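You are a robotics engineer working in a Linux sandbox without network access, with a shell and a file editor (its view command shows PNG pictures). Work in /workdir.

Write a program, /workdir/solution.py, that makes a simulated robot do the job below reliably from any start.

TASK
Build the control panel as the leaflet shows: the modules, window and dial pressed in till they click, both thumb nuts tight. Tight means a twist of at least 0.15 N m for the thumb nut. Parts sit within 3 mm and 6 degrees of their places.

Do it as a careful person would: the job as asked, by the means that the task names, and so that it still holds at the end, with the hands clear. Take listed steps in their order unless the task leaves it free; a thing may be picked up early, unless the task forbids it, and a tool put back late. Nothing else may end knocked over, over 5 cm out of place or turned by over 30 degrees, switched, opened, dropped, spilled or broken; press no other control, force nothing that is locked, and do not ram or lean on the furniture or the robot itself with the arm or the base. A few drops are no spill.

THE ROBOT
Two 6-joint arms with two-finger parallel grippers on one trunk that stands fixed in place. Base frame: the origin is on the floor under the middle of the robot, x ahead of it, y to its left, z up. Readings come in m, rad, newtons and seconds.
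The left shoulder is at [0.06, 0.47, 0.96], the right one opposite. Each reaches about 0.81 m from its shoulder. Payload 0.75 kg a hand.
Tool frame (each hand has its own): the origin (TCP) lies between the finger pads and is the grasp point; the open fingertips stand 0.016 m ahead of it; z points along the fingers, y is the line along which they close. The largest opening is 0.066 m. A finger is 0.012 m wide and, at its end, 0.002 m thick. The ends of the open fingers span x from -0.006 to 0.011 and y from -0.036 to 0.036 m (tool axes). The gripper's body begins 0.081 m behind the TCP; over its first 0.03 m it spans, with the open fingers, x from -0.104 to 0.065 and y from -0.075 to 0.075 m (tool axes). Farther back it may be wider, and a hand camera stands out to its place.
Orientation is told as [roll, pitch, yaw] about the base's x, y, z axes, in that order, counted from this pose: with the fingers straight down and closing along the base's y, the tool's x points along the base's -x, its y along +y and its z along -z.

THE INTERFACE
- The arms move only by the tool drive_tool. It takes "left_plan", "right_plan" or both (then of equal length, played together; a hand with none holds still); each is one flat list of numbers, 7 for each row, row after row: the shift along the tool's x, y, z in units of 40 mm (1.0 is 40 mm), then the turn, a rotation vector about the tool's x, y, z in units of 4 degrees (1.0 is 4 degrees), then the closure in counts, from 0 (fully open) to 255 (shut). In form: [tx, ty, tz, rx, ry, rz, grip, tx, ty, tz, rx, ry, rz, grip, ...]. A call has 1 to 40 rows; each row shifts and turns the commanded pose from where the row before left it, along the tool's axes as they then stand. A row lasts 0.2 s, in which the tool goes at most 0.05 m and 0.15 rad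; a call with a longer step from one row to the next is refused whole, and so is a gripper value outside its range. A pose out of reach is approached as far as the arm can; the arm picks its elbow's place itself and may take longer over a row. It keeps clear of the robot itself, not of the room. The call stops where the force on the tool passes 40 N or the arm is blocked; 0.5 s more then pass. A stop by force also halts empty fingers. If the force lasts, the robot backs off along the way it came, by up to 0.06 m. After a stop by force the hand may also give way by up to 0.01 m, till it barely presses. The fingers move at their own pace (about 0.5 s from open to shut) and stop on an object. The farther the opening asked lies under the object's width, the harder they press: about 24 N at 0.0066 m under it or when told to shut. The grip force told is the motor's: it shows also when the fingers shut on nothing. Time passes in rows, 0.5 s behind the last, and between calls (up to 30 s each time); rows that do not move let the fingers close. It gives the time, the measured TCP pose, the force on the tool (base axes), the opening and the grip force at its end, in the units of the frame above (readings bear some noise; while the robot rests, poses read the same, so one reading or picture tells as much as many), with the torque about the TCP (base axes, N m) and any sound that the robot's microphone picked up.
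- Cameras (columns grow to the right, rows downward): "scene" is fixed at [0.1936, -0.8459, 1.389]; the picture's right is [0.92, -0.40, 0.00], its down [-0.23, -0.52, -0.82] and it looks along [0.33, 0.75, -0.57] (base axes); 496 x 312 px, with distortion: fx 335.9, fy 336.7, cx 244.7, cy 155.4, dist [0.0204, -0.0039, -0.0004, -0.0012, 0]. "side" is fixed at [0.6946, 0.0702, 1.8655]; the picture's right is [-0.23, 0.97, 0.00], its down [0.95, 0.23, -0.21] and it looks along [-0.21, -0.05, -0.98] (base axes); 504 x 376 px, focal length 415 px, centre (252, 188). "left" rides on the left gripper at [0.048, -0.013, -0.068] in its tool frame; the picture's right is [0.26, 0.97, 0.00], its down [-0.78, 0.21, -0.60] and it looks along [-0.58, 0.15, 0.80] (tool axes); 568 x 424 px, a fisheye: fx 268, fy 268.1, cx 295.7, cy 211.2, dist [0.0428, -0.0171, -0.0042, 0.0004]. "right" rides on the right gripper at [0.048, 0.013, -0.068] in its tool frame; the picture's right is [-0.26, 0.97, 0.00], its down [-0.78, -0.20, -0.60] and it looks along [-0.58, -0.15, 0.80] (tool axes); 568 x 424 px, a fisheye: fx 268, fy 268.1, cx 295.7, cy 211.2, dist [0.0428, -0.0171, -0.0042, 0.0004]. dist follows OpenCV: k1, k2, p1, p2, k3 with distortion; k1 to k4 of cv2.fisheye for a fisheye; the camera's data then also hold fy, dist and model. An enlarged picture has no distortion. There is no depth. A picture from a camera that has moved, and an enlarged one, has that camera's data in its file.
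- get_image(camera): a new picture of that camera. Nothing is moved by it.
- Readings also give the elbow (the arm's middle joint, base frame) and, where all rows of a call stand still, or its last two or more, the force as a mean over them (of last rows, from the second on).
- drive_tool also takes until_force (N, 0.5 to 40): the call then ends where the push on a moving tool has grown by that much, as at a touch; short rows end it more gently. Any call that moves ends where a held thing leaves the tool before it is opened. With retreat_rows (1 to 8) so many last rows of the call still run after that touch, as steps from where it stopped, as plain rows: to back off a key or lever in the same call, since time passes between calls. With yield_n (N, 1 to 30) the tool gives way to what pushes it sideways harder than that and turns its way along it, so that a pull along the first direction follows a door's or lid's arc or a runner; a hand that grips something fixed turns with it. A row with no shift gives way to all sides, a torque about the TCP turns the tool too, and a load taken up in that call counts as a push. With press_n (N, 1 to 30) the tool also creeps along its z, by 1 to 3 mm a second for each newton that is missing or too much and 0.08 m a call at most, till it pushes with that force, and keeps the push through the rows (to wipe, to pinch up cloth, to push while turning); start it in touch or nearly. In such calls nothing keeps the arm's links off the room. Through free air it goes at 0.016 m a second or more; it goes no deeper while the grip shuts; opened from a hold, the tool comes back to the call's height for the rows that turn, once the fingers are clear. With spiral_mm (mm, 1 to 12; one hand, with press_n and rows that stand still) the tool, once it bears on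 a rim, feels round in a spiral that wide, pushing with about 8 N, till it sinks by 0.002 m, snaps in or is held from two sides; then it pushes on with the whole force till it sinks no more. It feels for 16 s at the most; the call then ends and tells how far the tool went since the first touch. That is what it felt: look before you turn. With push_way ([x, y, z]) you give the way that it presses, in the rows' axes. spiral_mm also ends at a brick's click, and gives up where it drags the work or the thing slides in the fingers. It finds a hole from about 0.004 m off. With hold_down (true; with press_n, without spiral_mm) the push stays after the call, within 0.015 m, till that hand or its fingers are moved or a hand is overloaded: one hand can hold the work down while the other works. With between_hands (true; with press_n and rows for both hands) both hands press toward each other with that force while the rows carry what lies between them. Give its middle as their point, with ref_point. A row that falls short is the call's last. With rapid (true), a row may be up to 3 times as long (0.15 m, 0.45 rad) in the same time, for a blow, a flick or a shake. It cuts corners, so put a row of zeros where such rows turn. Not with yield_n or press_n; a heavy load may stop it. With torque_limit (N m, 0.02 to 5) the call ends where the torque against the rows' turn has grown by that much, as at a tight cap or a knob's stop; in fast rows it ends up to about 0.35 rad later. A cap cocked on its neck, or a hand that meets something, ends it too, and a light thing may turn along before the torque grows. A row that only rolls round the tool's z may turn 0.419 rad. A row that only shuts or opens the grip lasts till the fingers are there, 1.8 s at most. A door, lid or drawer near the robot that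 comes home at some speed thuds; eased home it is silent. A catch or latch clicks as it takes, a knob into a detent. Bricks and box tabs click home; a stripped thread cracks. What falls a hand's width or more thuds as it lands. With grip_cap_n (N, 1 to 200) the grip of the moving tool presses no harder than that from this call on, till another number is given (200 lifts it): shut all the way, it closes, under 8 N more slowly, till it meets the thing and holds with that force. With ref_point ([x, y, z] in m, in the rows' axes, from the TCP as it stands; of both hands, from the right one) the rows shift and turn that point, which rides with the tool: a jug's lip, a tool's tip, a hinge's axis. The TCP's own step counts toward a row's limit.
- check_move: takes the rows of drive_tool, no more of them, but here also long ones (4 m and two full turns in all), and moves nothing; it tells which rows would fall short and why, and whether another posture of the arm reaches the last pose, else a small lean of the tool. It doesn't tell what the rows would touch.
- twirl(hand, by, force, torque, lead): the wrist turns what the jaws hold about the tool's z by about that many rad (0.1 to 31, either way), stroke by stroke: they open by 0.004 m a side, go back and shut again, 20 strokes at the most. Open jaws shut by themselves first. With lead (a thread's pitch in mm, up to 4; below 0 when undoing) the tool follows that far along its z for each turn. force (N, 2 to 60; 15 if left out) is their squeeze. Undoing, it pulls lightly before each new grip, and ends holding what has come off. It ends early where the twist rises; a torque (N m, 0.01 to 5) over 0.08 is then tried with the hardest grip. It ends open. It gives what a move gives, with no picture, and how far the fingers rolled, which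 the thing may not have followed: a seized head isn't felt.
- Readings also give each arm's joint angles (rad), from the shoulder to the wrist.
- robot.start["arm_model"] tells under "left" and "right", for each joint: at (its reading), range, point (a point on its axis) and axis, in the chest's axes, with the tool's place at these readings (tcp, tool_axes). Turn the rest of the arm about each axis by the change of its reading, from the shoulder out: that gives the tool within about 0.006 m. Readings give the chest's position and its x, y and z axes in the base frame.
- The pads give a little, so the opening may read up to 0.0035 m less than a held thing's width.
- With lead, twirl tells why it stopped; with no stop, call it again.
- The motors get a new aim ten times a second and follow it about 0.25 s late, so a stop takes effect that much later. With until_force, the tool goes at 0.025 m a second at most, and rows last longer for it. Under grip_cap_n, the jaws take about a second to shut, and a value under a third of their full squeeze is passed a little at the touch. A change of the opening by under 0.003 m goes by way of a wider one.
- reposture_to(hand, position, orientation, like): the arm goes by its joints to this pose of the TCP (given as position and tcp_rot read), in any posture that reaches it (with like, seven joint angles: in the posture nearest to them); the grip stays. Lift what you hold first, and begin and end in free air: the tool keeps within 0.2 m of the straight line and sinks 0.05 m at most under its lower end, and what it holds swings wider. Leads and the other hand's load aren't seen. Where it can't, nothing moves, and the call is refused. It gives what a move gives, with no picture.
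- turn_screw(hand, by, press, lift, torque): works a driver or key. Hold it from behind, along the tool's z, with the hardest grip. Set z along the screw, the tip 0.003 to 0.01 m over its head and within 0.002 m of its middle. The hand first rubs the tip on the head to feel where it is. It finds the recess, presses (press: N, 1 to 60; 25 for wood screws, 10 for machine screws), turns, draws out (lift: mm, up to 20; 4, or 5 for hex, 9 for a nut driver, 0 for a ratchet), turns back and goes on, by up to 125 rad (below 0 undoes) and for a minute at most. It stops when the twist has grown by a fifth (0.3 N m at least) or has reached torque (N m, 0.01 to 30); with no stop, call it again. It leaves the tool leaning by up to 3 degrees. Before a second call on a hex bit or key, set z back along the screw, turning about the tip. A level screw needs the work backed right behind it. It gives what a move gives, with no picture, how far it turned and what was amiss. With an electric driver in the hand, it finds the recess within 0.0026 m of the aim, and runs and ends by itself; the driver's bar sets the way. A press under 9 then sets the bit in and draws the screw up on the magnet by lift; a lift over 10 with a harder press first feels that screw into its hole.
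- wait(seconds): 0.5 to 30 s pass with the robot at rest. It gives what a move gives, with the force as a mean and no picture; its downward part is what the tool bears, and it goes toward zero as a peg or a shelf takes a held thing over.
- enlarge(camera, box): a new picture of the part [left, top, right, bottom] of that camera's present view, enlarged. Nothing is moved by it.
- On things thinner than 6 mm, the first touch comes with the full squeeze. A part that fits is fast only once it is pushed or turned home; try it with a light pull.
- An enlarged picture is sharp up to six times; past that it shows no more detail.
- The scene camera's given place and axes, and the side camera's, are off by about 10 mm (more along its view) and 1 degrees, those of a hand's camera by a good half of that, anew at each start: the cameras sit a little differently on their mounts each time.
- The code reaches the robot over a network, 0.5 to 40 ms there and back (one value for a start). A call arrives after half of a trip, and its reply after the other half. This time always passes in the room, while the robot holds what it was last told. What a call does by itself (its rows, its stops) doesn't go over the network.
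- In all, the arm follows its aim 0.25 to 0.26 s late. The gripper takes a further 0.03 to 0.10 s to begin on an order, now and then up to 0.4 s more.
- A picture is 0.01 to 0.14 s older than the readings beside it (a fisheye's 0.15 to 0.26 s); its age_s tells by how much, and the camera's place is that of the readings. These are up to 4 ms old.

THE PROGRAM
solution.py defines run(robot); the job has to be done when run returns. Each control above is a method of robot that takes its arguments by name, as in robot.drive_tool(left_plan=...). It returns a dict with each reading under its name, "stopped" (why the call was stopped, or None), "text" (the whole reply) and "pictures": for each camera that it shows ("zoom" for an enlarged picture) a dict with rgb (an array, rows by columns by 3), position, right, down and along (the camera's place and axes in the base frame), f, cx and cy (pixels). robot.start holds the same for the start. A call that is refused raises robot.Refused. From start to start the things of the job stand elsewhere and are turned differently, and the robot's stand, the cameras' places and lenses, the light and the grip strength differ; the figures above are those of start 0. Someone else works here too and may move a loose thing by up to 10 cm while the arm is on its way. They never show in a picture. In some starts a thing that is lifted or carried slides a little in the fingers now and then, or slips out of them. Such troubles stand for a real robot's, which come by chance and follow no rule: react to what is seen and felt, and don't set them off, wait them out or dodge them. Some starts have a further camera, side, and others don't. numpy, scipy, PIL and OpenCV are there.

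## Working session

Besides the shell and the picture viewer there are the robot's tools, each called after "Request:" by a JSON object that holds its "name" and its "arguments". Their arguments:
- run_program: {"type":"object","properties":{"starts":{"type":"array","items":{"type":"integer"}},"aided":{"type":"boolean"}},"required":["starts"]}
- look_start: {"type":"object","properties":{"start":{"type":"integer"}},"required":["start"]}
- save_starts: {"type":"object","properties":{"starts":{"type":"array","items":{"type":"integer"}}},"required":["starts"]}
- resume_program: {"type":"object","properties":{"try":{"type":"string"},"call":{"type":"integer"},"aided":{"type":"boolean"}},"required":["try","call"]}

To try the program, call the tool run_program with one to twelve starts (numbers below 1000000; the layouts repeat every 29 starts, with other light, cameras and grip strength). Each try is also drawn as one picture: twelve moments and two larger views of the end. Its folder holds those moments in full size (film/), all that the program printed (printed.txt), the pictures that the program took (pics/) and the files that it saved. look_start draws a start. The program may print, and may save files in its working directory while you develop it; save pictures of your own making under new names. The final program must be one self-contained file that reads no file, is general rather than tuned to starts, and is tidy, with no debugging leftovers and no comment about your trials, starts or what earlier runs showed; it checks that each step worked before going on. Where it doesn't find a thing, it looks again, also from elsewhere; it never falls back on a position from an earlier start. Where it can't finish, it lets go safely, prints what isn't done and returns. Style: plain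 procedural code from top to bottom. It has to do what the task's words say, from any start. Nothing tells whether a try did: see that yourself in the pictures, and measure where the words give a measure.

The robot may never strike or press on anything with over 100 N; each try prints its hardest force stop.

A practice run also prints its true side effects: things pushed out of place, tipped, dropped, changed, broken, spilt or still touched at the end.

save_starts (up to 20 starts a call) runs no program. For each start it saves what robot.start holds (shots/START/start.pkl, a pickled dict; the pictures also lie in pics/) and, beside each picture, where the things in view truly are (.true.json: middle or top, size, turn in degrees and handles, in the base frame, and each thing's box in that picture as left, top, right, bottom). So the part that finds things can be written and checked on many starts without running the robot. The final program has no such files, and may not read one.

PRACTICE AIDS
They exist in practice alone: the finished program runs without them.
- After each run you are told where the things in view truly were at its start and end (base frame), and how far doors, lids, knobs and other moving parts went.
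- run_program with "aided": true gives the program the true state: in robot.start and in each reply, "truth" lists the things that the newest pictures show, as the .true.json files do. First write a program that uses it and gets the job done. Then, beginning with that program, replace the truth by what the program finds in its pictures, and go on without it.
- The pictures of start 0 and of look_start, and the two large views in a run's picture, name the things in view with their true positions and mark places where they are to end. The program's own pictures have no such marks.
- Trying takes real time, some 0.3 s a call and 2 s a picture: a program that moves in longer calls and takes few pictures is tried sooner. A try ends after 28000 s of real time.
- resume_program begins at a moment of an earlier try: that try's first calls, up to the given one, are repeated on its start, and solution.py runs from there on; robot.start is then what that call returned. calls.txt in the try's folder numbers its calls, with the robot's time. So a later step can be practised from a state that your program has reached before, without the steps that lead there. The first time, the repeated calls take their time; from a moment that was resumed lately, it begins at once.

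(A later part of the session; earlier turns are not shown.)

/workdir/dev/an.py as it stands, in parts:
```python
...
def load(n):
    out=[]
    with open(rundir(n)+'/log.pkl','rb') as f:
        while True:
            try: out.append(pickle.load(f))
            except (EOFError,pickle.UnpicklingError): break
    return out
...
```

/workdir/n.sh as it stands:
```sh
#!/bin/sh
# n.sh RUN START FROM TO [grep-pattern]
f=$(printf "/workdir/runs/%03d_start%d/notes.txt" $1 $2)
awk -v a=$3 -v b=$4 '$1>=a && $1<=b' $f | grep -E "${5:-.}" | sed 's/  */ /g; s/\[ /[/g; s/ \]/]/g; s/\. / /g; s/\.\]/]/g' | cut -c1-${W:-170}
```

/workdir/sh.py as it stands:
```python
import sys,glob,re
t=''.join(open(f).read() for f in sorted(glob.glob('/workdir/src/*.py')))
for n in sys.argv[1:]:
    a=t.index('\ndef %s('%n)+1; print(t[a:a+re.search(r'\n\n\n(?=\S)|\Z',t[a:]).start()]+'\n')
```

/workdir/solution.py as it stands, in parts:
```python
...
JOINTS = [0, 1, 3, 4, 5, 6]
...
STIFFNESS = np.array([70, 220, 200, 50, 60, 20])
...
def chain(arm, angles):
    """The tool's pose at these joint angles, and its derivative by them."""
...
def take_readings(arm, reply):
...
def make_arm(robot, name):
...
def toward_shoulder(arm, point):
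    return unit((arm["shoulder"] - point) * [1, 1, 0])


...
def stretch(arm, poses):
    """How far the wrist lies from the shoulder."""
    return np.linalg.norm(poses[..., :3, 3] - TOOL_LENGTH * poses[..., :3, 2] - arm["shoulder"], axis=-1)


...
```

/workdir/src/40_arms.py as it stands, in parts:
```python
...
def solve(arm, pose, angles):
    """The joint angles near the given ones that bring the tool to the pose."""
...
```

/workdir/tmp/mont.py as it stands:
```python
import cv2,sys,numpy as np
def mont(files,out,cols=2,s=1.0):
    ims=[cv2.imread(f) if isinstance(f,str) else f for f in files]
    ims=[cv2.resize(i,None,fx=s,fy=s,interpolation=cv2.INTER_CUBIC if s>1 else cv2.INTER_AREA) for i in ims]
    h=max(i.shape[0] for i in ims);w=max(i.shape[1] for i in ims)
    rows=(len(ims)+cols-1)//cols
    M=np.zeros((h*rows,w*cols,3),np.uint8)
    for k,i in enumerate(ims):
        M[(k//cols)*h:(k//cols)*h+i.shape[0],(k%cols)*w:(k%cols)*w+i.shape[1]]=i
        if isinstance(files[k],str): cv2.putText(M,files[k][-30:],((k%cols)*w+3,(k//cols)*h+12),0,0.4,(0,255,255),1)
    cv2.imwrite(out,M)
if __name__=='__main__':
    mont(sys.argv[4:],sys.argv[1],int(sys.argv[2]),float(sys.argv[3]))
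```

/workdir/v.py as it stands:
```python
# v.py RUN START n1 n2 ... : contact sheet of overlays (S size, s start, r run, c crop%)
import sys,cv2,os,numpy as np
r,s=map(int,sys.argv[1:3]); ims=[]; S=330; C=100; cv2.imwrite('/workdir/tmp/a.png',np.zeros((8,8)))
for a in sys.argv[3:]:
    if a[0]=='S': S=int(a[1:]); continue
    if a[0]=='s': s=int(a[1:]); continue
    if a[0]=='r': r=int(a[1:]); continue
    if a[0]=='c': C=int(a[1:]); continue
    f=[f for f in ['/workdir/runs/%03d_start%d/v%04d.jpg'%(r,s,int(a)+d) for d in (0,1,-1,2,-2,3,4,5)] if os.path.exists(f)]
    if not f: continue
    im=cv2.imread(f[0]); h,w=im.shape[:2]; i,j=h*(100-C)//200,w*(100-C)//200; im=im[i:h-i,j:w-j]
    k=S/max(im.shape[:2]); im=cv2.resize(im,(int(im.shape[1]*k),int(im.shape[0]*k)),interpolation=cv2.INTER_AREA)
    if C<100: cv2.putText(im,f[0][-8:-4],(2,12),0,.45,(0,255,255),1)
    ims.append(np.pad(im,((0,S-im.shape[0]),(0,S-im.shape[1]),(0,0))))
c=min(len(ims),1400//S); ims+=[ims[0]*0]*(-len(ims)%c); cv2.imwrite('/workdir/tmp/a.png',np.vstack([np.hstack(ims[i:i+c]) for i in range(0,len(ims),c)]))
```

```bash
cd /workdir; cat > dev/tq.py <<'E'
import sys; sys.path.insert(0,'/workdir/dev'); sys.path.insert(0,'/workdir')
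import an,numpy as np,solution as S
from solution import *
r,s,a,b=map(int,sys.argv[1:5]); L=an.load((r,s)); np.set_printoptions(precision=1,suppress=True,linewidth=200)
class R: start=L[0][2]
arms={h:make_arm(R,h) for h in('left','right')}
prev=None
for n in range(a,b+1):
    name,kw,q,t=L[n]; h='left' if 'left_plan' in kw or kw.get('hand')=='left' or kw.get('camera')=='left' else 'right'
    if h+'_position' not in q: continue
    arm=arms[h]; take_readings(arm,q); J=chain(arm,arm['angles'])[1]
    tau=-J.T@np.r_[q[h+'_ft_force'],q[h+'_torque']]
    raw=np.array(q[h+'_joint angles'])[JOINTS]
    if prev is None: prev=arm['angles'].copy(); p0=arm['read'][:3,3].copy()
    plan=np.reshape(kw.get(h+'_plan',[]),(-1,7))
    print(n,name[:3],len(plan),'t%.2f'%q['time'],'cmd',arm['read'][:3,:3]@plan[:,:3].sum(0)*40,'pos',(arm['read'][:3,3]-p0)*1e3,'q',np.round((arm['angles']-prev)*1e3).astype(int)[:5],'raw',np.round((raw-arm['angles'])*1e3).astype(int)[:5],'tau/K',np.round(tau/STIFFNESS*1e3).astype(int)[:5])
E
python3 dev/tq.py 34 79 360 367;  python3 dev/tq.py 34 79 307 314
```

```text
360 rep 0 t485.20 cmd [0. 0. 0.] pos [0. 0. 0.] q [0 0 0 0 0] raw [0 1 1 2 1] tau/K [ 5 -7 -6  2 -7]
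361 dri 19 t489.60 cmd [-11.8 -18.1  14.1] pos [3.5 1.1 8.6] q [ -5 -12  -8  -2  11] raw [ 0  0  2  1 -1] tau/K [ 5  0 15  4 46]
363 dri 2 t490.60 cmd [ -4.9   1.5 -21.3] pos [ 1.1 -1.2  1.8] q [ 1  0 -6 -2  2] raw [-1 -1  1  1 -1] tau/K [5 8 5 3 1]
364 dri 1 t491.30 cmd [ 0.2  1.8 -0.4] pos [-0.8  0.3 -1.9] q [ 1 -1  9 -1 -9] raw [-1  0 -3  0  1] tau/K [-11   7   9  -5  14]
365 dri 1 t492.10 cmd [ 9.  -2.  16.6] pos [-0.7  0.2 -1.8] q [ 1 -1  8 -1 -8] raw [-1  0  0  0  0] tau/K [ -8 -12  -6  -6   4]
366 dri 1 t492.80 cmd [ 0.9 -0.7  4.3] pos [ 0.9 -0.2  3. ] q [-2 -7  4  3 -4] raw [-1 -1  3  1 -2] tau/K [-6 -9  0 -3 15]
367 dri 3 t494.10 cmd [0. 0. 0.] pos [ 1.2 -0.1  3.6] q [-3 -9  4  5 -5] raw [ 0 -1  2 -1 -1] tau/K [-8  5 11 -6 22]
307 dri 17 t429.60 cmd [-15.6 217.2  32.9] pos [0. 0. 0.] q [0 0 0 0 0] raw [-1 -2  3 -1 -2] tau/K [  1  -8 -22   2 -53]
310 dri 6 t431.60 cmd [-14.7   4.9 -33. ] pos [-10.1   5.5 -28.9] q [   4  -21  140   -1 -129] raw [ 0 -2  2  0 -1] tau/K [-2  7  5 -2  2]
311 dri 1 t432.30 cmd [-0.1 -2.1  0.1] pos [-12.6   5.3 -32.1] q [   6  -16  143    4 -127] raw [-2  1  0  0  1] tau/K [  0  -6 -17   1 -41]
312 dri 1 t433.10 cmd [ 3.4 -0.6  4.5] pos [ -9.2   4.2 -28.5] q [   6  -14  125   -3 -119] raw [-2  0  1  0  0] tau/K [ -3  -8 -21  -2 -46]
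313 dri 1 t433.80 cmd [-1.  -0.8  0. ] pos [-10.1   3.2 -28.4] q [   6  -14  125    2 -119] raw [0 0 0 2 0] tau/K [ -3  -3 -11   0 -28]
314 dri 1 t434.60 cmd [-0.1  0.2 -1.8] pos [-10.3   2.7 -28.4] q [   7  -13  124    3 -118] raw [-1  0  1  1 -1] tau/K [  1  -4 -13   0 -32]
```

```bash
cd /workdir; cat > dev/ap2.py <<'E'
import sys; sys.path.insert(0,'/workdir/dev'); sys.path.insert(0,'/workdir')
import an,glob,re,pickle,numpy as np
from solution import *
np.set_printoptions(precision=2,suppress=True,linewidth=200)
D=[]
for d in sorted(glob.glob('/workdir/runs/%03d_*'%int(sys.argv[1]))):
    s=int(d.split('start')[1]); L=an.load((int(sys.argv[1]),s))
    class R: start=L[0][2]
    arms={h:make_arm(R,h) for h in('left','right')}
    for l in open(d+'/notes.txt'):
        if '  approach' in l:
            n=int(l.split()[0]); v=[float(x) for x in re.findall(r'-?\d+\.\d*',l)]
            name,kw,q,t=L[n]; h='left' if 'left_plan' in kw else 'right'; arm=arms[h]; take_readings(arm,q)
            D.append(dict(s=s,n=n,h=h,miss=np.array(v[:3]),lag=np.array(v[4:10]),q=arm['angles']*1e3,rows=len(kw[h+'_plan'])//7,F=np.r_[q[h+'_ft_force'],q[h+'_torque']],J=chain(arm,arm['angles'])[1],st=stretch(arm,arm['read']),dt=q['time']-L[n-1][2].get('time',0),inw=toward_shoulder(arm,arm['read'][:3,3])))
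pickle.dump(D,open('/workdir/tmp/ap.pkl','wb'))
E
python3 dev/ap2.py 34; python3 - <<'E'
import pickle,numpy as np
np.set_printoptions(precision=2,suppress=True,linewidth=200)
D=pickle.load(open('/workdir/tmp/ap.pkl','rb'))
D=[d for d in D if abs(d['miss'][2])<5]
Lg=np.array([d['lag'] for d in D]); print('lag mean',Lg.mean(0),'sd',Lg.std(0)); print(np.corrcoef(Lg.T)[[1,2,4]])
print(np.percentile(Lg,[2,10,50,90,98],axis=0))
Fr=np.array([d['F'][:3]@d['inw'] for d in D]); print('Fr',Fr.mean(),Fr.std(),[round(np.corrcoef(Fr,Lg[:,k])[0,1],2) for k in range(6)])
P=[(a,b) for a,b in zip(D,D[1:]) if a['s']==b['s'] and b['n']==a['n']+1]
dq=np.array([b['q']-a['q'] for a,b in P]); l0=np.array([a['lag'] for a,b in P]); l1=np.array([b['lag'] for a,b in P]); dc=dq+l1-l0
for k in range(6):
    X=np.c_[dc[:,k],l0[:,k],np.ones(len(P))]; w=np.linalg.lstsq(X,dq[:,k],rcond=None)[0]; r=dq[:,k]-X@w; print(k,w,'res %.1f'%r.std()); 
    if k==0: Rs=[]
    Rs.append(r)
print(np.corrcoef(Rs)[[1,2,4]])
st=np.array([d['st'] for d in D])
for a,b in((0,.45),(.45,.5),(.5,.54),(.54,.57),(.57,.61)):
    m=(st>a)&(st<=b); print(a,b,m.sum(),Lg[m].std(0))
E
```

```text
lag mean [  0.8  -15.51 -11.     0.96  -0.66   0.13] sd [ 4.72 12.35  9.49  3.8   5.8   5.35]
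[[ 0.07  1.   -0.19 -0.02  0.3   0.02]
 [-0.05 -0.19  1.    0.06 -0.63 -0.17]
 [ 0.08  0.3  -0.63 -0.1   1.    0.12]]
[[ -7.   -46.   -31.26  -6.   -13.   -10.  ]
 [ -6.   -39.   -23.    -4.    -8.    -7.  ]
 [  2.   -11.   -11.     1.    -1.     0.  ]
 [  6.    -5.     1.     6.     7.     7.  ]
 [  8.    -1.     6.     9.    11.    11.  ]]
Fr 3.737207129271346 9.62199273914404 [np.float64(0.07), np.float64(0.5), np.float64(-0.45), np.float64(-0.01), np.float64(0.01), np.float64(0.1)]
0 [ 0.21  0.11 -0.05] res 1.1
1 [0.22 0.13 3.96] res 3.1
2 [0.53 0.35 3.52] res 5.3
3 [ 0.61  0.51 -0.38] res 2.8
4 [0.78 0.58 0.48] res 5.0
5 [ 0.4   0.4  -0.04] res 2.9
[[ 0.04  1.   -0.45  0.04  0.4  -0.  ]
 [-0.01 -0.45  1.    0.03 -0.74 -0.08]
 [-0.02  0.4  -0.74 -0.08  1.    0.07]]
0 0.45 84 [4.71 6.41 5.76 5.24 4.22 6.59]
0.45 0.5 44 [3.24 5.16 5.87 4.19 4.72 4.72]
0.5 0.54 124 [4.37 8.78 9.01 3.5  5.14 4.83]
0.54 0.57 561 [ 4.6  11.75  8.81  3.23  5.23  5.04]
0.57 0.61 475 [ 4.98 13.75 10.61  3.99  6.8   5.49]
```

```bash
cd /workdir; cat dev/e20.py; ls runs | grep 033; python3 - <<'E'
import pickle,numpy as np
np.set_printoptions(precision=2,suppress=True,linewidth=200)
D=pickle.load(open('/workdir/tmp/ap.pkl','rb'))
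first=np.array([i==0 or D[i-1]['n']!=d['n']-1 for i,d in enumerate(D)]); ok=np.array([abs(d['miss'][2])<5 for d in D])
Lg=np.array([d['lag'] for d in D]); Fr=np.array([d['F'][:3]@d['inw'] for d in D])
for m in(first&ok,~first&ok): print(m.sum(),Lg[m].mean(0),Lg[m].std(0),np.corrcoef(Lg[m].T)[2,4].round(2),Fr[m].std().round(1))
S=np.array([d['s'] for d in D]);H=np.array([d['h'] for d in D])
for s in sorted(set(S)):
    print(s,*[(Lg[(S==s)&ok&(H==h)].std(0)[[2,4]],Fr[(S==s)&ok&(H==h)].std().round(1)) for h in('left','right') if ((S==s)&ok&(H==h)).sum()>8])
E
```

```text
def resync(arm):
    aim=arm['angles']+arm['lag']; pose=chain(arm,aim)[0]
    take_readings(arm, arm["robot"].reposture_to(hand=arm["name"], position=pose[:3, 3].tolist(), like=np.insert(aim, 2, 0).tolist(),
                orientation=Rotation.from_matrix(pose[:3, :3] @ TOOL_DOWN).as_euler("xyz").tolist()))
    arm['lag']=aim-arm['angles']
def run(robot):
    robot = Log(robot)
    arms = [make_arm(robot, name) for name in ("right", "left")]
    for arm in arms: park(arm)
    rng=np.random.default_rng(int(abs(robot.start['left_position'][0])*1e4)); out=[]
    for arm in arms:
        s=np.sign(arm['shoulder'][1])
        for k in range(7):
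            rad=.3+.26*(k+rng.uniform())/7; az=-s*rng.uniform(25,50)*DEG; o=np.array([np.cos(az),np.sin(az),0]); lean=rng.uniform(0,25)*(k%2)*DEG
            P=posed(arm,arm['shoulder']+(rad+.2*np.sin(lean))*o-0.1*Z,lean*np.cross(-Z,o),rng.uniform(-1,1)); move(arm,P,rest=2)
            S=[]
            def rec(kind,rows=1,rest=0): S.append(dict(kind=kind,rows=rows,rest=rest,q=arm['angles'].copy(),c=arm['angles']+arm['lag'],t=robot.last['time'],pose=arm['read'],enc=np.array(robot.last[arm['name']+'_joint angles'])[JOINTS],F=np.r_[robot.last[arm['name']+'_ft_force'],robot.last[arm['name']+'_torque']]))
            rec('come'); resync(arm); rec('sync')
            J=chain(arm,arm['angles'])[1]; q0=solve(arm,P,arm['angles']); mid=q0+play_of(arm,P).mean(0)
            for i in range(12):
                step=np.linalg.solve(chain(arm,arm['angles'])[1],np.r_[-1.5*MM*Z,0,0,0]); drive(arm,[arm['angles']+arm['lag']+step]); rec('ramp')
            move(arm,P,pace=.3); rec('back')
            amp=np.array([9,24,22,10,14,12])*1e-3; ph=rng.uniform(0,6.3,6); per=rng.uniform(10,22,6)
            for i in range(32):
                c0=arm['angles']+arm['lag']; c=mid+amp*np.sin(ph+6.283*i/per)+amp*.12*rng.normal(size=6); rows=1+2*(i%8==3); rest=2*(i%8==6)
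                drive(arm,list(np.linspace(c0,c,rows+1)[1:]),rest); rec('rand',rows,rest)
            drive(arm,[],1); rec('rest'); drive(arm,[],8); rec('rest')
            out.append(dict(arm=arm['name'],P=P,J=J,r=np.linalg.norm((carry(P,-.15*Z)-arm['shoulder'])[:2]),lean=lean,az=az,S=S,play=play_of(arm,P)))
        park(arm)
    pickle.dump(out,open('sysid.pkl','wb'))
033_start58
033_start61
033_start69
033_start83
447 [ 0.76 -8.89 -8.96  1.05 -0.68  0.02] [4.58 4.51 9.28 3.19 5.6  5.13] -0.7 7.8
841 [  0.82 -19.03 -12.09   0.92  -0.65   0.19] [ 4.78 13.68  9.42  4.08  5.91  5.46] -0.61 10.5
58 (array([10.43,  5.94]), np.float64(9.7)) (array([6.47, 5.05]), np.float64(9.7))
62 (array([7.26, 4.61]), np.float64(6.4)) (array([8.25, 5.99]), np.float64(9.3))
68 (array([8.45, 5.41]), np.float64(9.6)) (array([8.98, 5.5 ]), np.float64(8.2))
72 (array([8.83, 5.43]), np.float64(9.9)) (array([12.27,  5.94]), np.float64(10.2))
75 (array([8.54, 4.54]), np.float64(9.3))
79 (array([8.55, 5.92]), np.float64(8.1)) (array([7.26, 5.02]), np.float64(8.7))
89 (array([8.96, 5.27]), np.float64(9.7)) (array([9.99, 6.74]), np.float64(9.8))
91 (array([9.27, 5.74]), np.float64(9.9)) (array([9.71, 5.39]), np.float64(11.3))
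103 (array([7.74, 4.76]), np.float64(9.0)) (array([6.6 , 5.05]), np.float64(8.3))
107 (array([9.2 , 5.41]), np.float64(8.5)) (array([12.65,  8.22]), np.float64(11.2))
111 (array([9.19, 4.98]), np.float64(10.6)) (array([8.71, 4.91]), np.float64(9.6))
115 (array([8.47, 4.68]), np.float64(7.2))
```

```bash
cd /workdir; python3 - <<'E'
import pickle,numpy as np
np.set_printoptions(precision=1,suppress=True,linewidth=220)
O=pickle.load(open('runs/033_start61/sysid.pkl','rb'))
K=np.array([70,220,200,50,60,20])
for o in (O[6],O[12]):
    print(o['arm'],round(o['r'],3),o['lean'])
    S=o['S']; c=np.array([s['c'] for s in S])*1e3; q=np.array([s['q'] for s in S])*1e3; tau=np.array([-o['J'].T@s['F'] for s in S])
    print(''.join(s['kind'][:2] .rjust(4) for s in S))
    for k in(1,2,4):
        print(''.join('%4d'%x for x in np.round(np.diff(c[:,k],prepend=c[0,k]))),'dc',k+1)
        print(''.join('%4d'%x for x in np.round(c[:,k]-q[:,k])),'lag')
        print(''.join('%4d'%x for x in np.round(tau[:,k]/K[k]*1e3)),'tau/K')
E
```

```text
right 0.54 0.0
  co  sy  ra  ra  ra  ra  ra  ra  ra  ra  ra  ra  ra  ra  ba  ra  ra  ra  ra  ra  ra  ra  ra  ra  ra  ra  ra  ra  ra  ra  ra  ra  ra  ra  ra  ra  ra  ra  ra  ra  ra  ra  ra  ra  ra  ra  ra  re  re
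   0   0   2   2   2   2   2   2   2   2   2   2   2   2 -49 -10   3   2   7   5  17   3   7   2   7  -6  -4 -11  -5  -8 -13   3  -9  -3   7   8   7   5  13  11   3  -1  -4  -4  -7  -5  -9   0   0 dc 2
  -8 -10  -8  -7 -10 -11  -9 -11 -13 -13 -11 -10 -11 -11 -41 -37 -33 -31 -24 -19  -5  -8  -5  -8  -8 -16 -18 -29 -33 -37 -41 -37 -34 -34 -27 -17 -13  -9  -5  -6  -6  -8 -12 -16 -23 -29 -37 -37 -37 lag
  -3  -6   0   1   3   1   2   4   3   4  11   8   8   6 -13  -3  -2  -5  -9  -9  -3   5   6   2   6   3   4   1  -2  -3 -13  -8  -6 -12  -9  -7  -4  -6  -1  -3  -1   6   7   4   1  -2   0   0   0 tau/K
   0   0   2   2   2   2   2   2   2   2   2   2   2   2 -24   2   1 -12   1  -3  -2   6   5   2   7   2   9   6   5   6 -10   0  -9  -5  -3  -4  -9  -7   2  -1   1   2   8   9   7   7   1   0   0 dc 3
 -32 -17 -14 -12  -8  -7  -6  -3   1   1   0  -2  -1   1 -11 -10  -9 -20 -16 -19 -22 -11  -9 -10  -3   0  -6  -9  -9  -2  -7  -6 -14 -16 -12 -15 -14 -16 -18 -17 -15 -15 -11  -9 -11  -3  -3  -4  -3 lag
 -17 -19  -8  -6  -6 -10  -5  -5  -4   1   7   5   4   3  -5   8   9   2 -12 -13 -12   4   3  -6   5   1   7  15   9  12  -6   4   4  -6 -11 -14 -12 -17  -8 -12  -7   5  10   9   9  -2  12  12  13 tau/K
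   0   0  -4  -4  -4  -4  -4  -4  -4  -4  -4  -4  -4  -4  45  10  -1  -7  -5  -4  -5  -2  -2   0   4   6   4   3  11   0  -1   2  -4  -6  -2  -4  -3  -5  -3   0   3   0   5   9   5   3   2   0   0 dc 5
  13   0  -4  -6  -7  -8  -7  -8 -10  -8  -5  -6  -6  -8  -5  -1  -1   2  -2  -3   5   4   2   3   0  -4   4   5   6  -3  -9  -7  -3  -5  -6  -3  -2  -4   1   3   8   7   5  10  10  -8   1   1   0 lag
 -44 -44 -26 -21 -25 -34 -20 -23 -18  -4   1   0  -3  -2   9  32  30  13 -19 -24 -33   1  -3 -19   1  -2  16  44  32  42   6  25  24   5 -19 -31 -30 -43 -24 -30 -20   4  19  22  26  -2  39  37  40 tau/K
left 0.497 0.15821973961690744
  co  sy  ra  ra  ra  ra  ra  ra  ra  ra  ra  ra  ra  ra  ba  ra  ra  ra  ra  ra  ra  ra  ra  ra  ra  ra  ra  ra  ra  ra  ra  ra  ra  ra  ra  ra  ra  ra  ra  ra  ra  ra  ra  ra  ra  ra  ra  re  re
   0   0   2   2   2   2   2   2   2   2   2   2   2   2 -54  -8  -4   5   8  -2  18  15   0  -1   5   4  -8  -8  -5 -11  -6  -6  -5   3   9  -6  12  14   5   8   3   1  -5  -2 -11  -3  -9   0   0 dc 2
 -11 -11  -9  -9  -9 -10 -10  -9  -8  -8  -6  -6  -7 -10 -32 -33 -31 -25 -17 -19  -7  -8  -9 -11 -10 -10 -18 -26 -29 -33 -33 -34 -32 -28 -19 -24 -13  -7  -8 -14 -11 -11 -16 -19 -30 -32 -36 -36 -34 lag
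  -3  -1   7   8   7   5   7   8   7  10  10   8   8   8  -9 -11   1   3   6   1   5   3   4  -2  -4  -6  -7  -5  -1  -1  -3  -3   0  -1   2  -7  -6  -5  -7  -5   6   8   2   2   1   0  -3  -4  -2 tau/K
   0   0   2   2   2   2   2   2   2   2   2   2   2   1 -19 -11   9   5  12  14   0  -3   2 -18  -6  -7 -11  -2   8   6   9  11  10   3  -3  -9 -11  -9 -10  -8   4   8   6  13   8   7   6   0   0 dc 3
 -11 -10  -9  -7  -6  -5  -4  -2  -2  -2  -6  -6  -4  -3 -22 -24 -13 -10 -13 -10 -11 -14 -15 -19 -18 -18 -18 -17 -13  -8  -6  -5  -7  -8 -10 -19 -23 -20 -19 -12 -10  -1  -5  -8   2  -8  -2  -2  -4 lag
 -17  -8   4   4   4   1   3   6   4   9   8   5   7   7   0  -7  18  11  13   7   1  -4   7 -16 -17 -19 -15   3  16  15  15  11  17  10  10  -7 -12 -18 -20 -18  -1   8  -2   9  11  17  13  12  12 tau/K
   0   0  -4  -4  -4  -4  -4  -4  -4  -4  -4  -4  -4  -4  49  10  -2   3   1  -2  -6   2  -9  -1  -5  -6  -6   5  -1   1   1   4   4   6   3   1   8  -3   2  -3  -3  -1  -5  -3  -4  -4  -3   0   0 dc 5
  -3  -3   2   1  -1  -1  -2  -3  -5  -3  -1  -1  -1   0  13   8   8  10   9   8   3   4   7   4  -3  -3  -3   2   2   2   1   1   0   3   3  -2   4   2  -1  -6   1  -1   0   3  -5   1  -2  -2   1 lag
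 -37 -19  -2  -2  -3  -6  -4   3  -1   7   5   1   4   5  14   0  42  25  24  17  -4 -14   9 -35 -38 -39 -29  14  39  39  40  33  41  26  20  -7 -21 -37 -39 -37 -11   9  -5  18  27  41  37  34  33 tau/K
```

```bash
cd /workdir; cat > tmp/fm.py <<'E'
import pickle,glob,numpy as np
from scipy.optimize import least_squares
np.set_printoptions(precision=2,suppress=True,linewidth=220)
R=[]
for fi,f in enumerate(sorted(glob.glob('runs/033_*/sysid.pkl'))):
    for o in pickle.load(open(f,'rb')):
        S=o['S']
        for a,b in zip(S[1:],S[2:]):
            R.append(np.r_[(a['c']-a['q'])[[1,2,4]]*1e3,(b['c']-a['c'])[[1,2,4]]*1e3,(b['c']-b['q'])[[1,2,4]]*1e3,o['r'],b['kind']=='ramp',2*fi+(o['arm']=='left')])
R=np.array(R)
def proj(t,C,F):
    f=np.clip(t,-F,F)
    for _ in range(12):
        for k in range(3):
            g=(f-t)@C[k]; f[:,k]=np.clip(f[:,k]-g/C[k,k],-F[k],F[k])
    return f
for lo,hi in((.3,.42),(.42,.5),(.5,.6)):
    X=R[(R[:,9]>lo)&(R[:,9]<=hi)]
    def res(p,full):
        C=np.eye(3)
        if full: C[0,1]=C[1,0]=p[6]; C[0,2]=C[2,0]=p[7]; C[1,2]=C[2,1]=p[8]; s=np.exp([0,p[9],p[10]]); C=C*s*s[:,None]
        t=np.linalg.solve(C,(X[:,:3]+X[:,3:6]-p[:3]).T).T
        return (proj(t,C,p[3:6]/np.diag(C))@C+p[:3]-X[:,6:9])
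    for full in(0,1):
        p=least_squares(lambda p:res(p,full).ravel(),np.r_[-20,-10,0,13,8,5,0.,0,-.1,0,0],loss='soft_l1',f_scale=2,bounds=([-99]*3+[0]*3+[-.9]*3+[-3]*2,[99]*6+[.9]*3+[3]*2)).x; r=res(p,full)
        print(lo,len(X),p,'res',r.std(0),np.corrcoef(r.T)[1,2].round(2))
X=R[R[:,9]>.45]
# j5: table of new lag vs trial lag
for k in(2,1):
    t=X[:,k]+X[:,3+k]
    for a in np.arange(-21,21,3)-10*(k==1):
        m=(t>=a)&(t<a+3)
        if m.sum()>5: print(k,a,m.sum(),'moved',np.percentile((t-X[:,6+k])[m],[10,30,50,70,90]).round(0),'lag',np.percentile(X[m,6+k],[10,50,90]).round(0))
E
python3 tmp/fm.py
```

```text
0.3 1128 [-15.86  -7.07  -1.31  11.02   7.14   2.17   0.     0.    -0.1    0.     0.  ] res [2.31 2.26 3.11] -0.47
0.3 1128 [-15.86  -6.99  -1.44  11.06   7.17   2.21  -0.     0.04  -0.01   3.    -0.22] res [2.3  2.22 3.1 ] -0.49
0.42 893 [-20.29  -8.17  -1.3   12.88   7.43   2.87   0.     0.    -0.1    0.     0.  ] res [2.   2.93 3.42] -0.55
0.42 893 [-20.3   -8.23  -1.1   12.88   7.23   2.79   0.    -0.02  -0.04   3.     0.82] res [2.   2.88 3.41] -0.59
0.5 611 [-23.66  -7.67  -1.69  14.87   6.67   2.55   0.     0.    -0.1    0.     0.  ] res [2.13 3.77 3.95] -0.67
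0.5 611 [-23.67  -7.79  -1.75  14.84   6.51   2.55  -0.03   0.02  -0.1    0.38  -1.09] res [2.13 3.67 3.95] -0.7
2 -18 8 moved [-18. -15. -14. -11. -10.] lag [-6. -2.  2.]
2 -15 53 moved [-13. -10.  -7.  -5.  -3.] lag [-9. -6. -0.]
2 -12 142 moved [-8. -6. -5. -3. -2.] lag [-8. -6. -2.]
2 -9 192 moved [-9. -5. -4. -2. -0.] lag [-7. -4.  1.]
2 -6 181 moved [-6. -4. -2. -1.  2.] lag [-6. -2.  2.]
2 -3 146 moved [-4. -2. -0.  1.  4.] lag [-5. -1.  3.]
2 0 123 moved [-3. -1.  1.  4.  8.] lag [-6. -0.  4.]
2 3 116 moved [-1.  2.  4.  6.  9.] lag [-5.  0.  5.]
2 6 76 moved [ 0.  4.  6.  8. 11.] lag [-4.  1.  7.]
2 9 34 moved [ 2.  4.  8. 10. 12.] lag [-2.  3.  7.]
2 12 20 moved [ 4.  7. 10. 13. 17.] lag [-3.  3. 10.]
2 15 6 moved [ 8. 11. 13. 15. 17.] lag [-0.  4.  7.]
1 -31 21 moved [-21. -16. -14. -12.  -7.] lag [-22. -16.  -9.]
1 -28 25 moved [-16. -14. -12.  -8.  -6.] lag [-20. -15. -10.]
1 -25 49 moved [-16. -13.  -9.  -7.  -3.] lag [-21. -14.  -8.]
1 -22 65 moved [-10.  -8.  -5.  -3.  -1.] lag [-20. -15. -10.]
1 -19 74 moved [-8. -5. -3. -1.  1.] lag [-19. -15. -10.]
1 -16 77 moved [-5. -2. -1. -0.  1.] lag [-15. -13.  -9.]
1 -13 91 moved [-4. -1. -1.  0.  1.] lag [-13. -11.  -8.]
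1 -10 96 moved [-2. -1. -0.  0.  2.] lag [-10.  -8.  -6.]
1 -7 111 moved [-2. -0.  0.  1.  2.] lag [-8. -6. -4.]
1 -4 146 moved [-1.  0.  1.  2.  4.] lag [-6. -3. -1.]
1 -1 120 moved [-1.  1.  2.  4.  7.] lag [-6. -1.  1.]
1 2 105 moved [-0.  1.  3.  6. 10.] lag [-7.  0.  3.]
1 5 63 moved [ 1.  4.  7.  9. 13.] lag [-6. -0.  5.]
1 8 35 moved [ 5.  8. 11. 13. 16.] lag [-7. -2.  4.]
```

```bash
cd /workdir; W=110 ./n.sh 34 62 92 112; W=110 ./n.sh 34 68 249 262; for d in runs/034_*; do grep -B1 " try dial" $d/notes.txt | grep down | cut -c1-50 | tr '\n' ' '; echo; done; grep -h " try circuit\| try fascia" runs/034_*/notes.txt | cut -d' ' -f4-12 | tr '\n' ';'
```

```text
93 hover 0.84 [0.4 -0.4 -0.2 0.1 0.2 -0.2]
94 approach [0.8 1 0.7] -0.04 [-5 -9 -6 1 -4 -3]
95 approach [0.1 0.6 1] -0.20 [-3 -9 -6 -1 -6 3]
96 gap 18.30 19.70
98 hold 0.78 [-0.7 0.1 -0.5 0.2 0 -0.4]
98 seat cost 1.30 detour 5.56
100 astray [0.2 4.7 6.9 0.5 -0.5 0.2]
103 hold 0.77 [0.3 0.3 0.3 -0.3 0.8 -0.2]
104 approach [2 4.3 14.4] 0.19 [-2 -31 -10 3 0 -4]
105 approach [0.6 -0 1.2] -0.08 [5 -48 -15 2 -4 5]
106 approach [-1.8 -1.8 -9.5] -0.19 [-1 1 2 -1 -5 -0]
107 approach [-2.2 -2 -9.3] -0.11 [-0 4 1 -5 -2 8]
108 approach [-2.6 -2 -9.2] -0.10 [2 1 5 -5 -0 7]
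108 TROUBLE something is in the way
250 hold 0.96 [0.6 0 2 0.1 0.3 -0.1]
250 seat cost 1.75 detour 6.00
253 hold 0.94 [-0.1 0 -0 0.1 -0.1 0]
254 approach [1.6 -0.1 1.8] 0.03 [3 -9 -13 2 4 -5]
255 approach [1.6 0.7 3.1] -0.01 [-6 -12 -26 1 3 -4]
256 approach [-0.8 0.9 0.3] -0.14 [-5 -25 -11 3 -6 -3]
257 approach [-0.3 -0.6 -0.1] -0.01 [-5 -23 -14 3 -0 -2]
258 down 0 [1.8 1.3 6.2]
259 down 1 [-0.3 -1.9 -0]
260 TEXT stopped in row 1 (right hand): the held thing left the tool; the commanded pose is now the measured o
260 TROUBLE stopped in row 1 (right hand): the held thing left the tool; the commanded pose is now the measure
261 STEP 14 fascia 1 call 261 t=356 cpu=66
581   down 0 [-1.8 0.3 -0.7] 
607   down 0 [ 1.1 -0.9 0.9] 
593   down 0 [0.2 0.2 0.7] 
583   down 0 [-0.1 0.1 0.6] 
719   down 0 [ 1. -0.8 4.4] 
579   down 0 [ 0.9 -0.2 5.2] 
489   down 0 [-0.4 -1. 1.2] 
787   down 0 [ 1.1 -1.3 6.3] 819   down 0 [ 0.8 -0.9 3.7] 
555   down 0 [0.5 1.2 1.3] 584   down 0 [1.3 1.2 4.6] 
592   down 0 [ 1.3 -1.4 6.2] 
601   down 0 [-0.4 -0.2 5.5] 
641   down 0 [ 0.2 -1.3 4.1] 
circuit board 0 0 lean 20 -19.48 [];fascia 0 0 lean 24 -14.63 [];circuit board 0 0 lean 20 -21.83 [];fascia 0 0 lean 9 -14.53 [];circuit board 0 0 lean 19 -23.27 [];fascia 0 0 lean 10 -14.62 [];circuit board 0 0 lean 3 -19.77 [];fascia 0 0 lean 0 -14.66 [];circuit board 0 0 lean 23 3.56 [];circuit board 0.80 1.70 lean 23 3.32 [];circuit board 0.80 -1.70 lean 23 2.65 [];circuit board 3.30 0 lean 23 2.49 [];circuit board 0 0 lean 29 -21.72 [];fascia 0 0 lean 10 -14.73 [];circuit board 0 0 lean 26 -22.26 [];fascia 0 0 lean 14 -14.07 [];circuit board 0 0 lean 19 -21.93 [];circuit board 0 0 lean 39 -11.46 [];circuit board 0.80 1.70 lean 39 -11.28 [];circuit board 0.80 -1.70 lean 39 -13.53 [];circuit board 0 0 lean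 39 -20.90 [];fascia 0 0 lean 19 -0.27 [];fascia 0.80 1.70 lean 19 -15.51 [];circuit board 0 0 lean 0 -19.35 [];fascia 0 0 lean 5 -14.37 [];circuit board 0 0 lean 5 -21.53 [];fascia 0 0 lean 20 -15.57 [];circuit board 0 0 lean 18 -21.61 [];fascia 0 0 lean 0 -14.94 [];circuit board 0 0 lean 22 -21.86 [];fascia 0 0 lean 14 -14.50 [];
```

```bash
cd /workdir; python3 sh.py orientations resting likeliness with_mark; python3 v.py 34 75 S300 562 565 591 594 && cp tmp/a.png tmp/b.png; python3 v.py 34 91 S300 648 651 654 657; python3 -c "
from PIL import Image
a,b=Image.open('tmp/b.png'),Image.open('tmp/a.png'); c=Image.new('RGB',(max(a.width,b.width),a.height+b.height)); c.paste(a,(0,0)); c.paste(b,(0,a.height)); c.save('tmp/a.png'); print(c.size)"
```

```text
def orientations(kind, step):
    """The ways in which a thing can lie, with its tilt in steps of so many degrees."""
    folds = kind["folds"]
    for tilt in np.arange(0, 91 if kind["reversible"] or len(kind["ups"]) == 1 else 181, step) * DEG:
        on_end = abs(np.sin(tilt)) < 0.01
        sides = [0] if on_end or not folds else np.arange(0, 359 / folds, step / np.sin(tilt)) * DEG
        yaws = np.arange(0, 359 / (folds or 359) if on_end else 359, 6 if kind["model"]["radius"] > 0.03 else 10) * DEG
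        for side in sides:
            for yaw in yaws:
                yield turn(Z * yaw) @ turn(-Y * tilt) @ turn(-Z * side)

def resting(model, rotation, spot, height):
    """The pose of a model so turned, with its middle over the spot and its lowest point at the height."""
    return frame(rotation, [*(spot[:2] - rotation[:2] @ model["middle"]), height - (model["skin"] @ rotation[2]).min()])

def likeliness(pose):
    """A little for standing upright, and much against standing on its head."""
    return 0.02 * pose[2, 2] - 0.15 * (pose[2, 2] < -0.8)

def with_mark(view, pose):
    """The dial's pose turned so that its y points to the red mark."""
    yaws = np.arange(0, 360) * DEG
    spots = np.array([8.5, 11, 14, 17, 19.5])[:, None, None] * np.c_[-np.sin(yaws), np.cos(yaws), 0 * yaws] + 20.2 * Z
    red, green, blue = np.log(sample(view["smooth"], pixels_of(view, carry(pose, spots * MM))) + 20).mean(0).T
    redness = ndimage.gaussian_filter1d(red - green, 4, mode="wrap")
    note(" mark", np.ptp(redness), redness.argmax())
    return pose @ frame(turn(Z * yaws[redness.argmax()])) if np.ptp(redness) > 0.04 else pose

(1200, 600)[ WARN:0@0.009] global loadsave.cpp:1063 imwrite_ Unsupported depth image for selected encoder is fallbacked to CV_8U.
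[ WARN:0@0.007] global loadsave.cpp:1063 imwrite_ Unsupported depth image for selected encoder is fallbacked to CV_8U.
```

View /workdir/tmp/a.png

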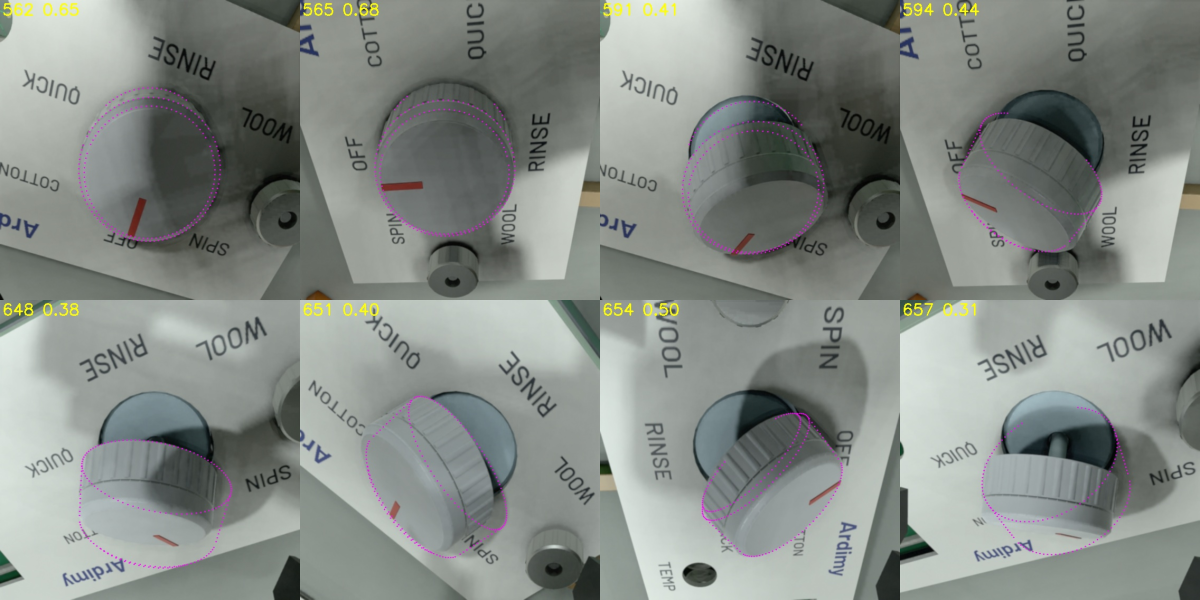

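```bash
cd /workdir; cat dev/rp.py | head -50; python3 sh.py slide fit
```

```text
# replay helpers: from rp import * ; view(run,n), state(run,n), draw(), sheet()
import sys; sys.path.insert(0,'/workdir/dev')
import an,glob,pickle,types
from an import callpic,rundir,load
globals().update(an.lib()); U=np.repeat([MM,DEG],3); np.set_printoptions(precision=1,suppress=True,linewidth=200)
G=fit.__globals__; G['note']=lambda *a:None; G['show']=lambda *a:None; G['U']=U
def state(run,n):
    fs=sorted(glob.glob(rundir(run)+'/state*.pkl')); f=([fs[0]]+[f for f in fs if int(f[-8:-4])<=n])[-1]; b=pickle.load(open(f,'rb'))
    b['things']=[dict(KINDS[t['name']],**t) for t in b['things']]; return b
def full(b):
    K=b['station']; F=b['fixtures']=ground(K,MAP_SPOTS).astype(np.float32); stamp(F,STATION,K); stamp(F,LEAFLET,K@LEAFLET_STAND); return b
def view_of(run,n):
    p=callpic(run,n); L=an._L[run]; name=L[n][1]['camera']; a=[a for a in state(run,n)['arms'] if a['name']==name][0]
    r=[c[2] for c in L[:n] if 'left_position' in c[2]][-1]; a.setdefault('sounds',[]); take_readings(a,r)
    a['robot']=types.SimpleNamespace(enlarge=lambda **k:{'pictures':{'zoom':p}}); v=look(a,[.5,0,.75],.1); v['target']=on_level(v,np.array([v['free'].shape[::-1]])/2,.757)[0]; v['arm']=a; return v
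def shown(run):
    o={}
    with open(rundir(run)+'/shown.pkl','rb') as f:
        while True:
            try: n,k,p,ot,s=pickle.load(f); o[n]=(k,p,[(KINDS[a]['model'],b) for a,b in ot],s)
            except EOFError: return o
IM=[]
def draw(v,model,pose,text='',others=(),crop=100):
    im=(255*(np.clip(v['smooth'],0,255)/255)**.7).astype(np.uint8)[...,::-1].copy()
    if model:
        for u in outline(v,model,pose,others,limit=900)['pixels']: cv2.circle(im,tuple(int(x) for x in np.round(u*16)),12,(255,0,255),-1,cv2.LINE_AA,4)
    h,w=im.shape[:2]; i,j=h*(100-crop)//200,w*(100-crop)//200; IM.append((im[i:h-i,j:w-j],text))
def sheet(S=230):
    ims=[]
    for im,t in IM:
        k=S/max(im.shape[:2]); im=cv2.resize(im,(int(im.shape[1]*k),int(im.shape[0]*k)),interpolation=cv2.INTER_AREA); cv2.putText(im,t,(2,12),0,.45,(0,255,255),1); ims.append(np.pad(im,((0,S-im.shape[0]),(0,S-im.shape[1]),(0,0))))
    c=min(len(ims),1400//S); ims+=[ims[0]*0]*(-len(ims)%c); cv2.imwrite('/workdir/tmp/a.png',np.vstack([np.hstack(ims[i:i+c]) for i in range(0,len(ims),c)]))
def slide(view, model, pose, radius, shrink, others=()):
    """Slides the model's outline up to radius pixels over the picture; gives the best score and pose."""
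    line = outline(view, model, pose, others, limit=260)
    if len(line["index"]) < 12:
        return -1.0, pose
    span = int(np.ceil(radius / shrink))
    padded = np.pad(direction_map(view, shrink), ((span + 1,) * 2, (span + 1,) * 2, (0, 0)))
    nx, ny = line["normals"].T
    wanted = (np.c_[nx * nx - ny * ny, 2 * nx * ny] * line["weight"][:, None]).astype(np.float32)
    column, row = (np.round((line["pixels"] + 0.5) / shrink - 0.5).astype(int) + 1).T
    windows = np.lib.stride_tricks.sliding_window_view(padded, (2 * span + 1,) * 2, axis=(0, 1))
    scores = np.tensordot(wanted, windows[row, column], 2) / line["weight"].sum()
    steps = np.arange(-span, span + 1)
    scores -= 0.04 * (steps[:, None] ** 2 + steps ** 2) / span ** 2
    i, j = np.unravel_index(np.argmax(scores), scores.shape)
    middle = line["pixels"].mean(0) - view["centre"]
    rays = unit(np.array([[*middle, view["f"]], [*(middle + shrink * steps[[j, i]]), view["f"]]]))
    depth = carry(inverse(view["pose"]) @ pose, line["points"]).mean(0)
    return float(scores[i, j]), shifted(pose, view["pose"][:3, :3] @ (rays[1] - rays[0]) * np.linalg.norm(depth))

def fit(view, model, pose, doubt, others=(), reach=12):
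    """Draws the model onto the edges of the picture, held to the given pose as its doubt says.

    Gives the pose, the information that the picture adds, and the share of the outline that lies on an edge.
    """
    stiffness, prior = np.linalg.inv(doubt), pose
    for reach, widths in ((reach, np.geomspace(reach / 2, 1.6, 8)), (5, (2.0, 1.5, 1.2, 1.0, 1.0))):
        line = outline(view, model, pose, others)
        if len(line["points"]) < 16:
            return {"pose": pose, "information": np.zeros((6, 6)), "share": 0.0}
        offsets, strength = edge_candidates(view, line, int(reach))
        for width in widths:
            moved, slope = edge_motion(view, line, pose)
            misses = offsets - moved[:, None]
            votes = strength * np.exp(-0.5 * (misses / width) ** 2)
            total = votes.sum(1)
            weights = line["weight"] / (total + 0.15) * min(1.0, 60 / len(total)) / (0.6 * width) ** 2
            information = slope.T @ (slope * (weights * total)[:, None])
            pull = slope.T @ (weights * (votes * misses).sum(1)) + stiffness @ difference(prior, pose)
            pose = nudged(pose, np.linalg.solve(information + stiffness, pull))
    found = (np.minimum(3 * strength, 1) * np.exp(-0.5 * (misses / 1.5) ** 2)).max(1)
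    return {"pose": pose, "information": information, "share": np.average(found, weights=line["weight"])}
```

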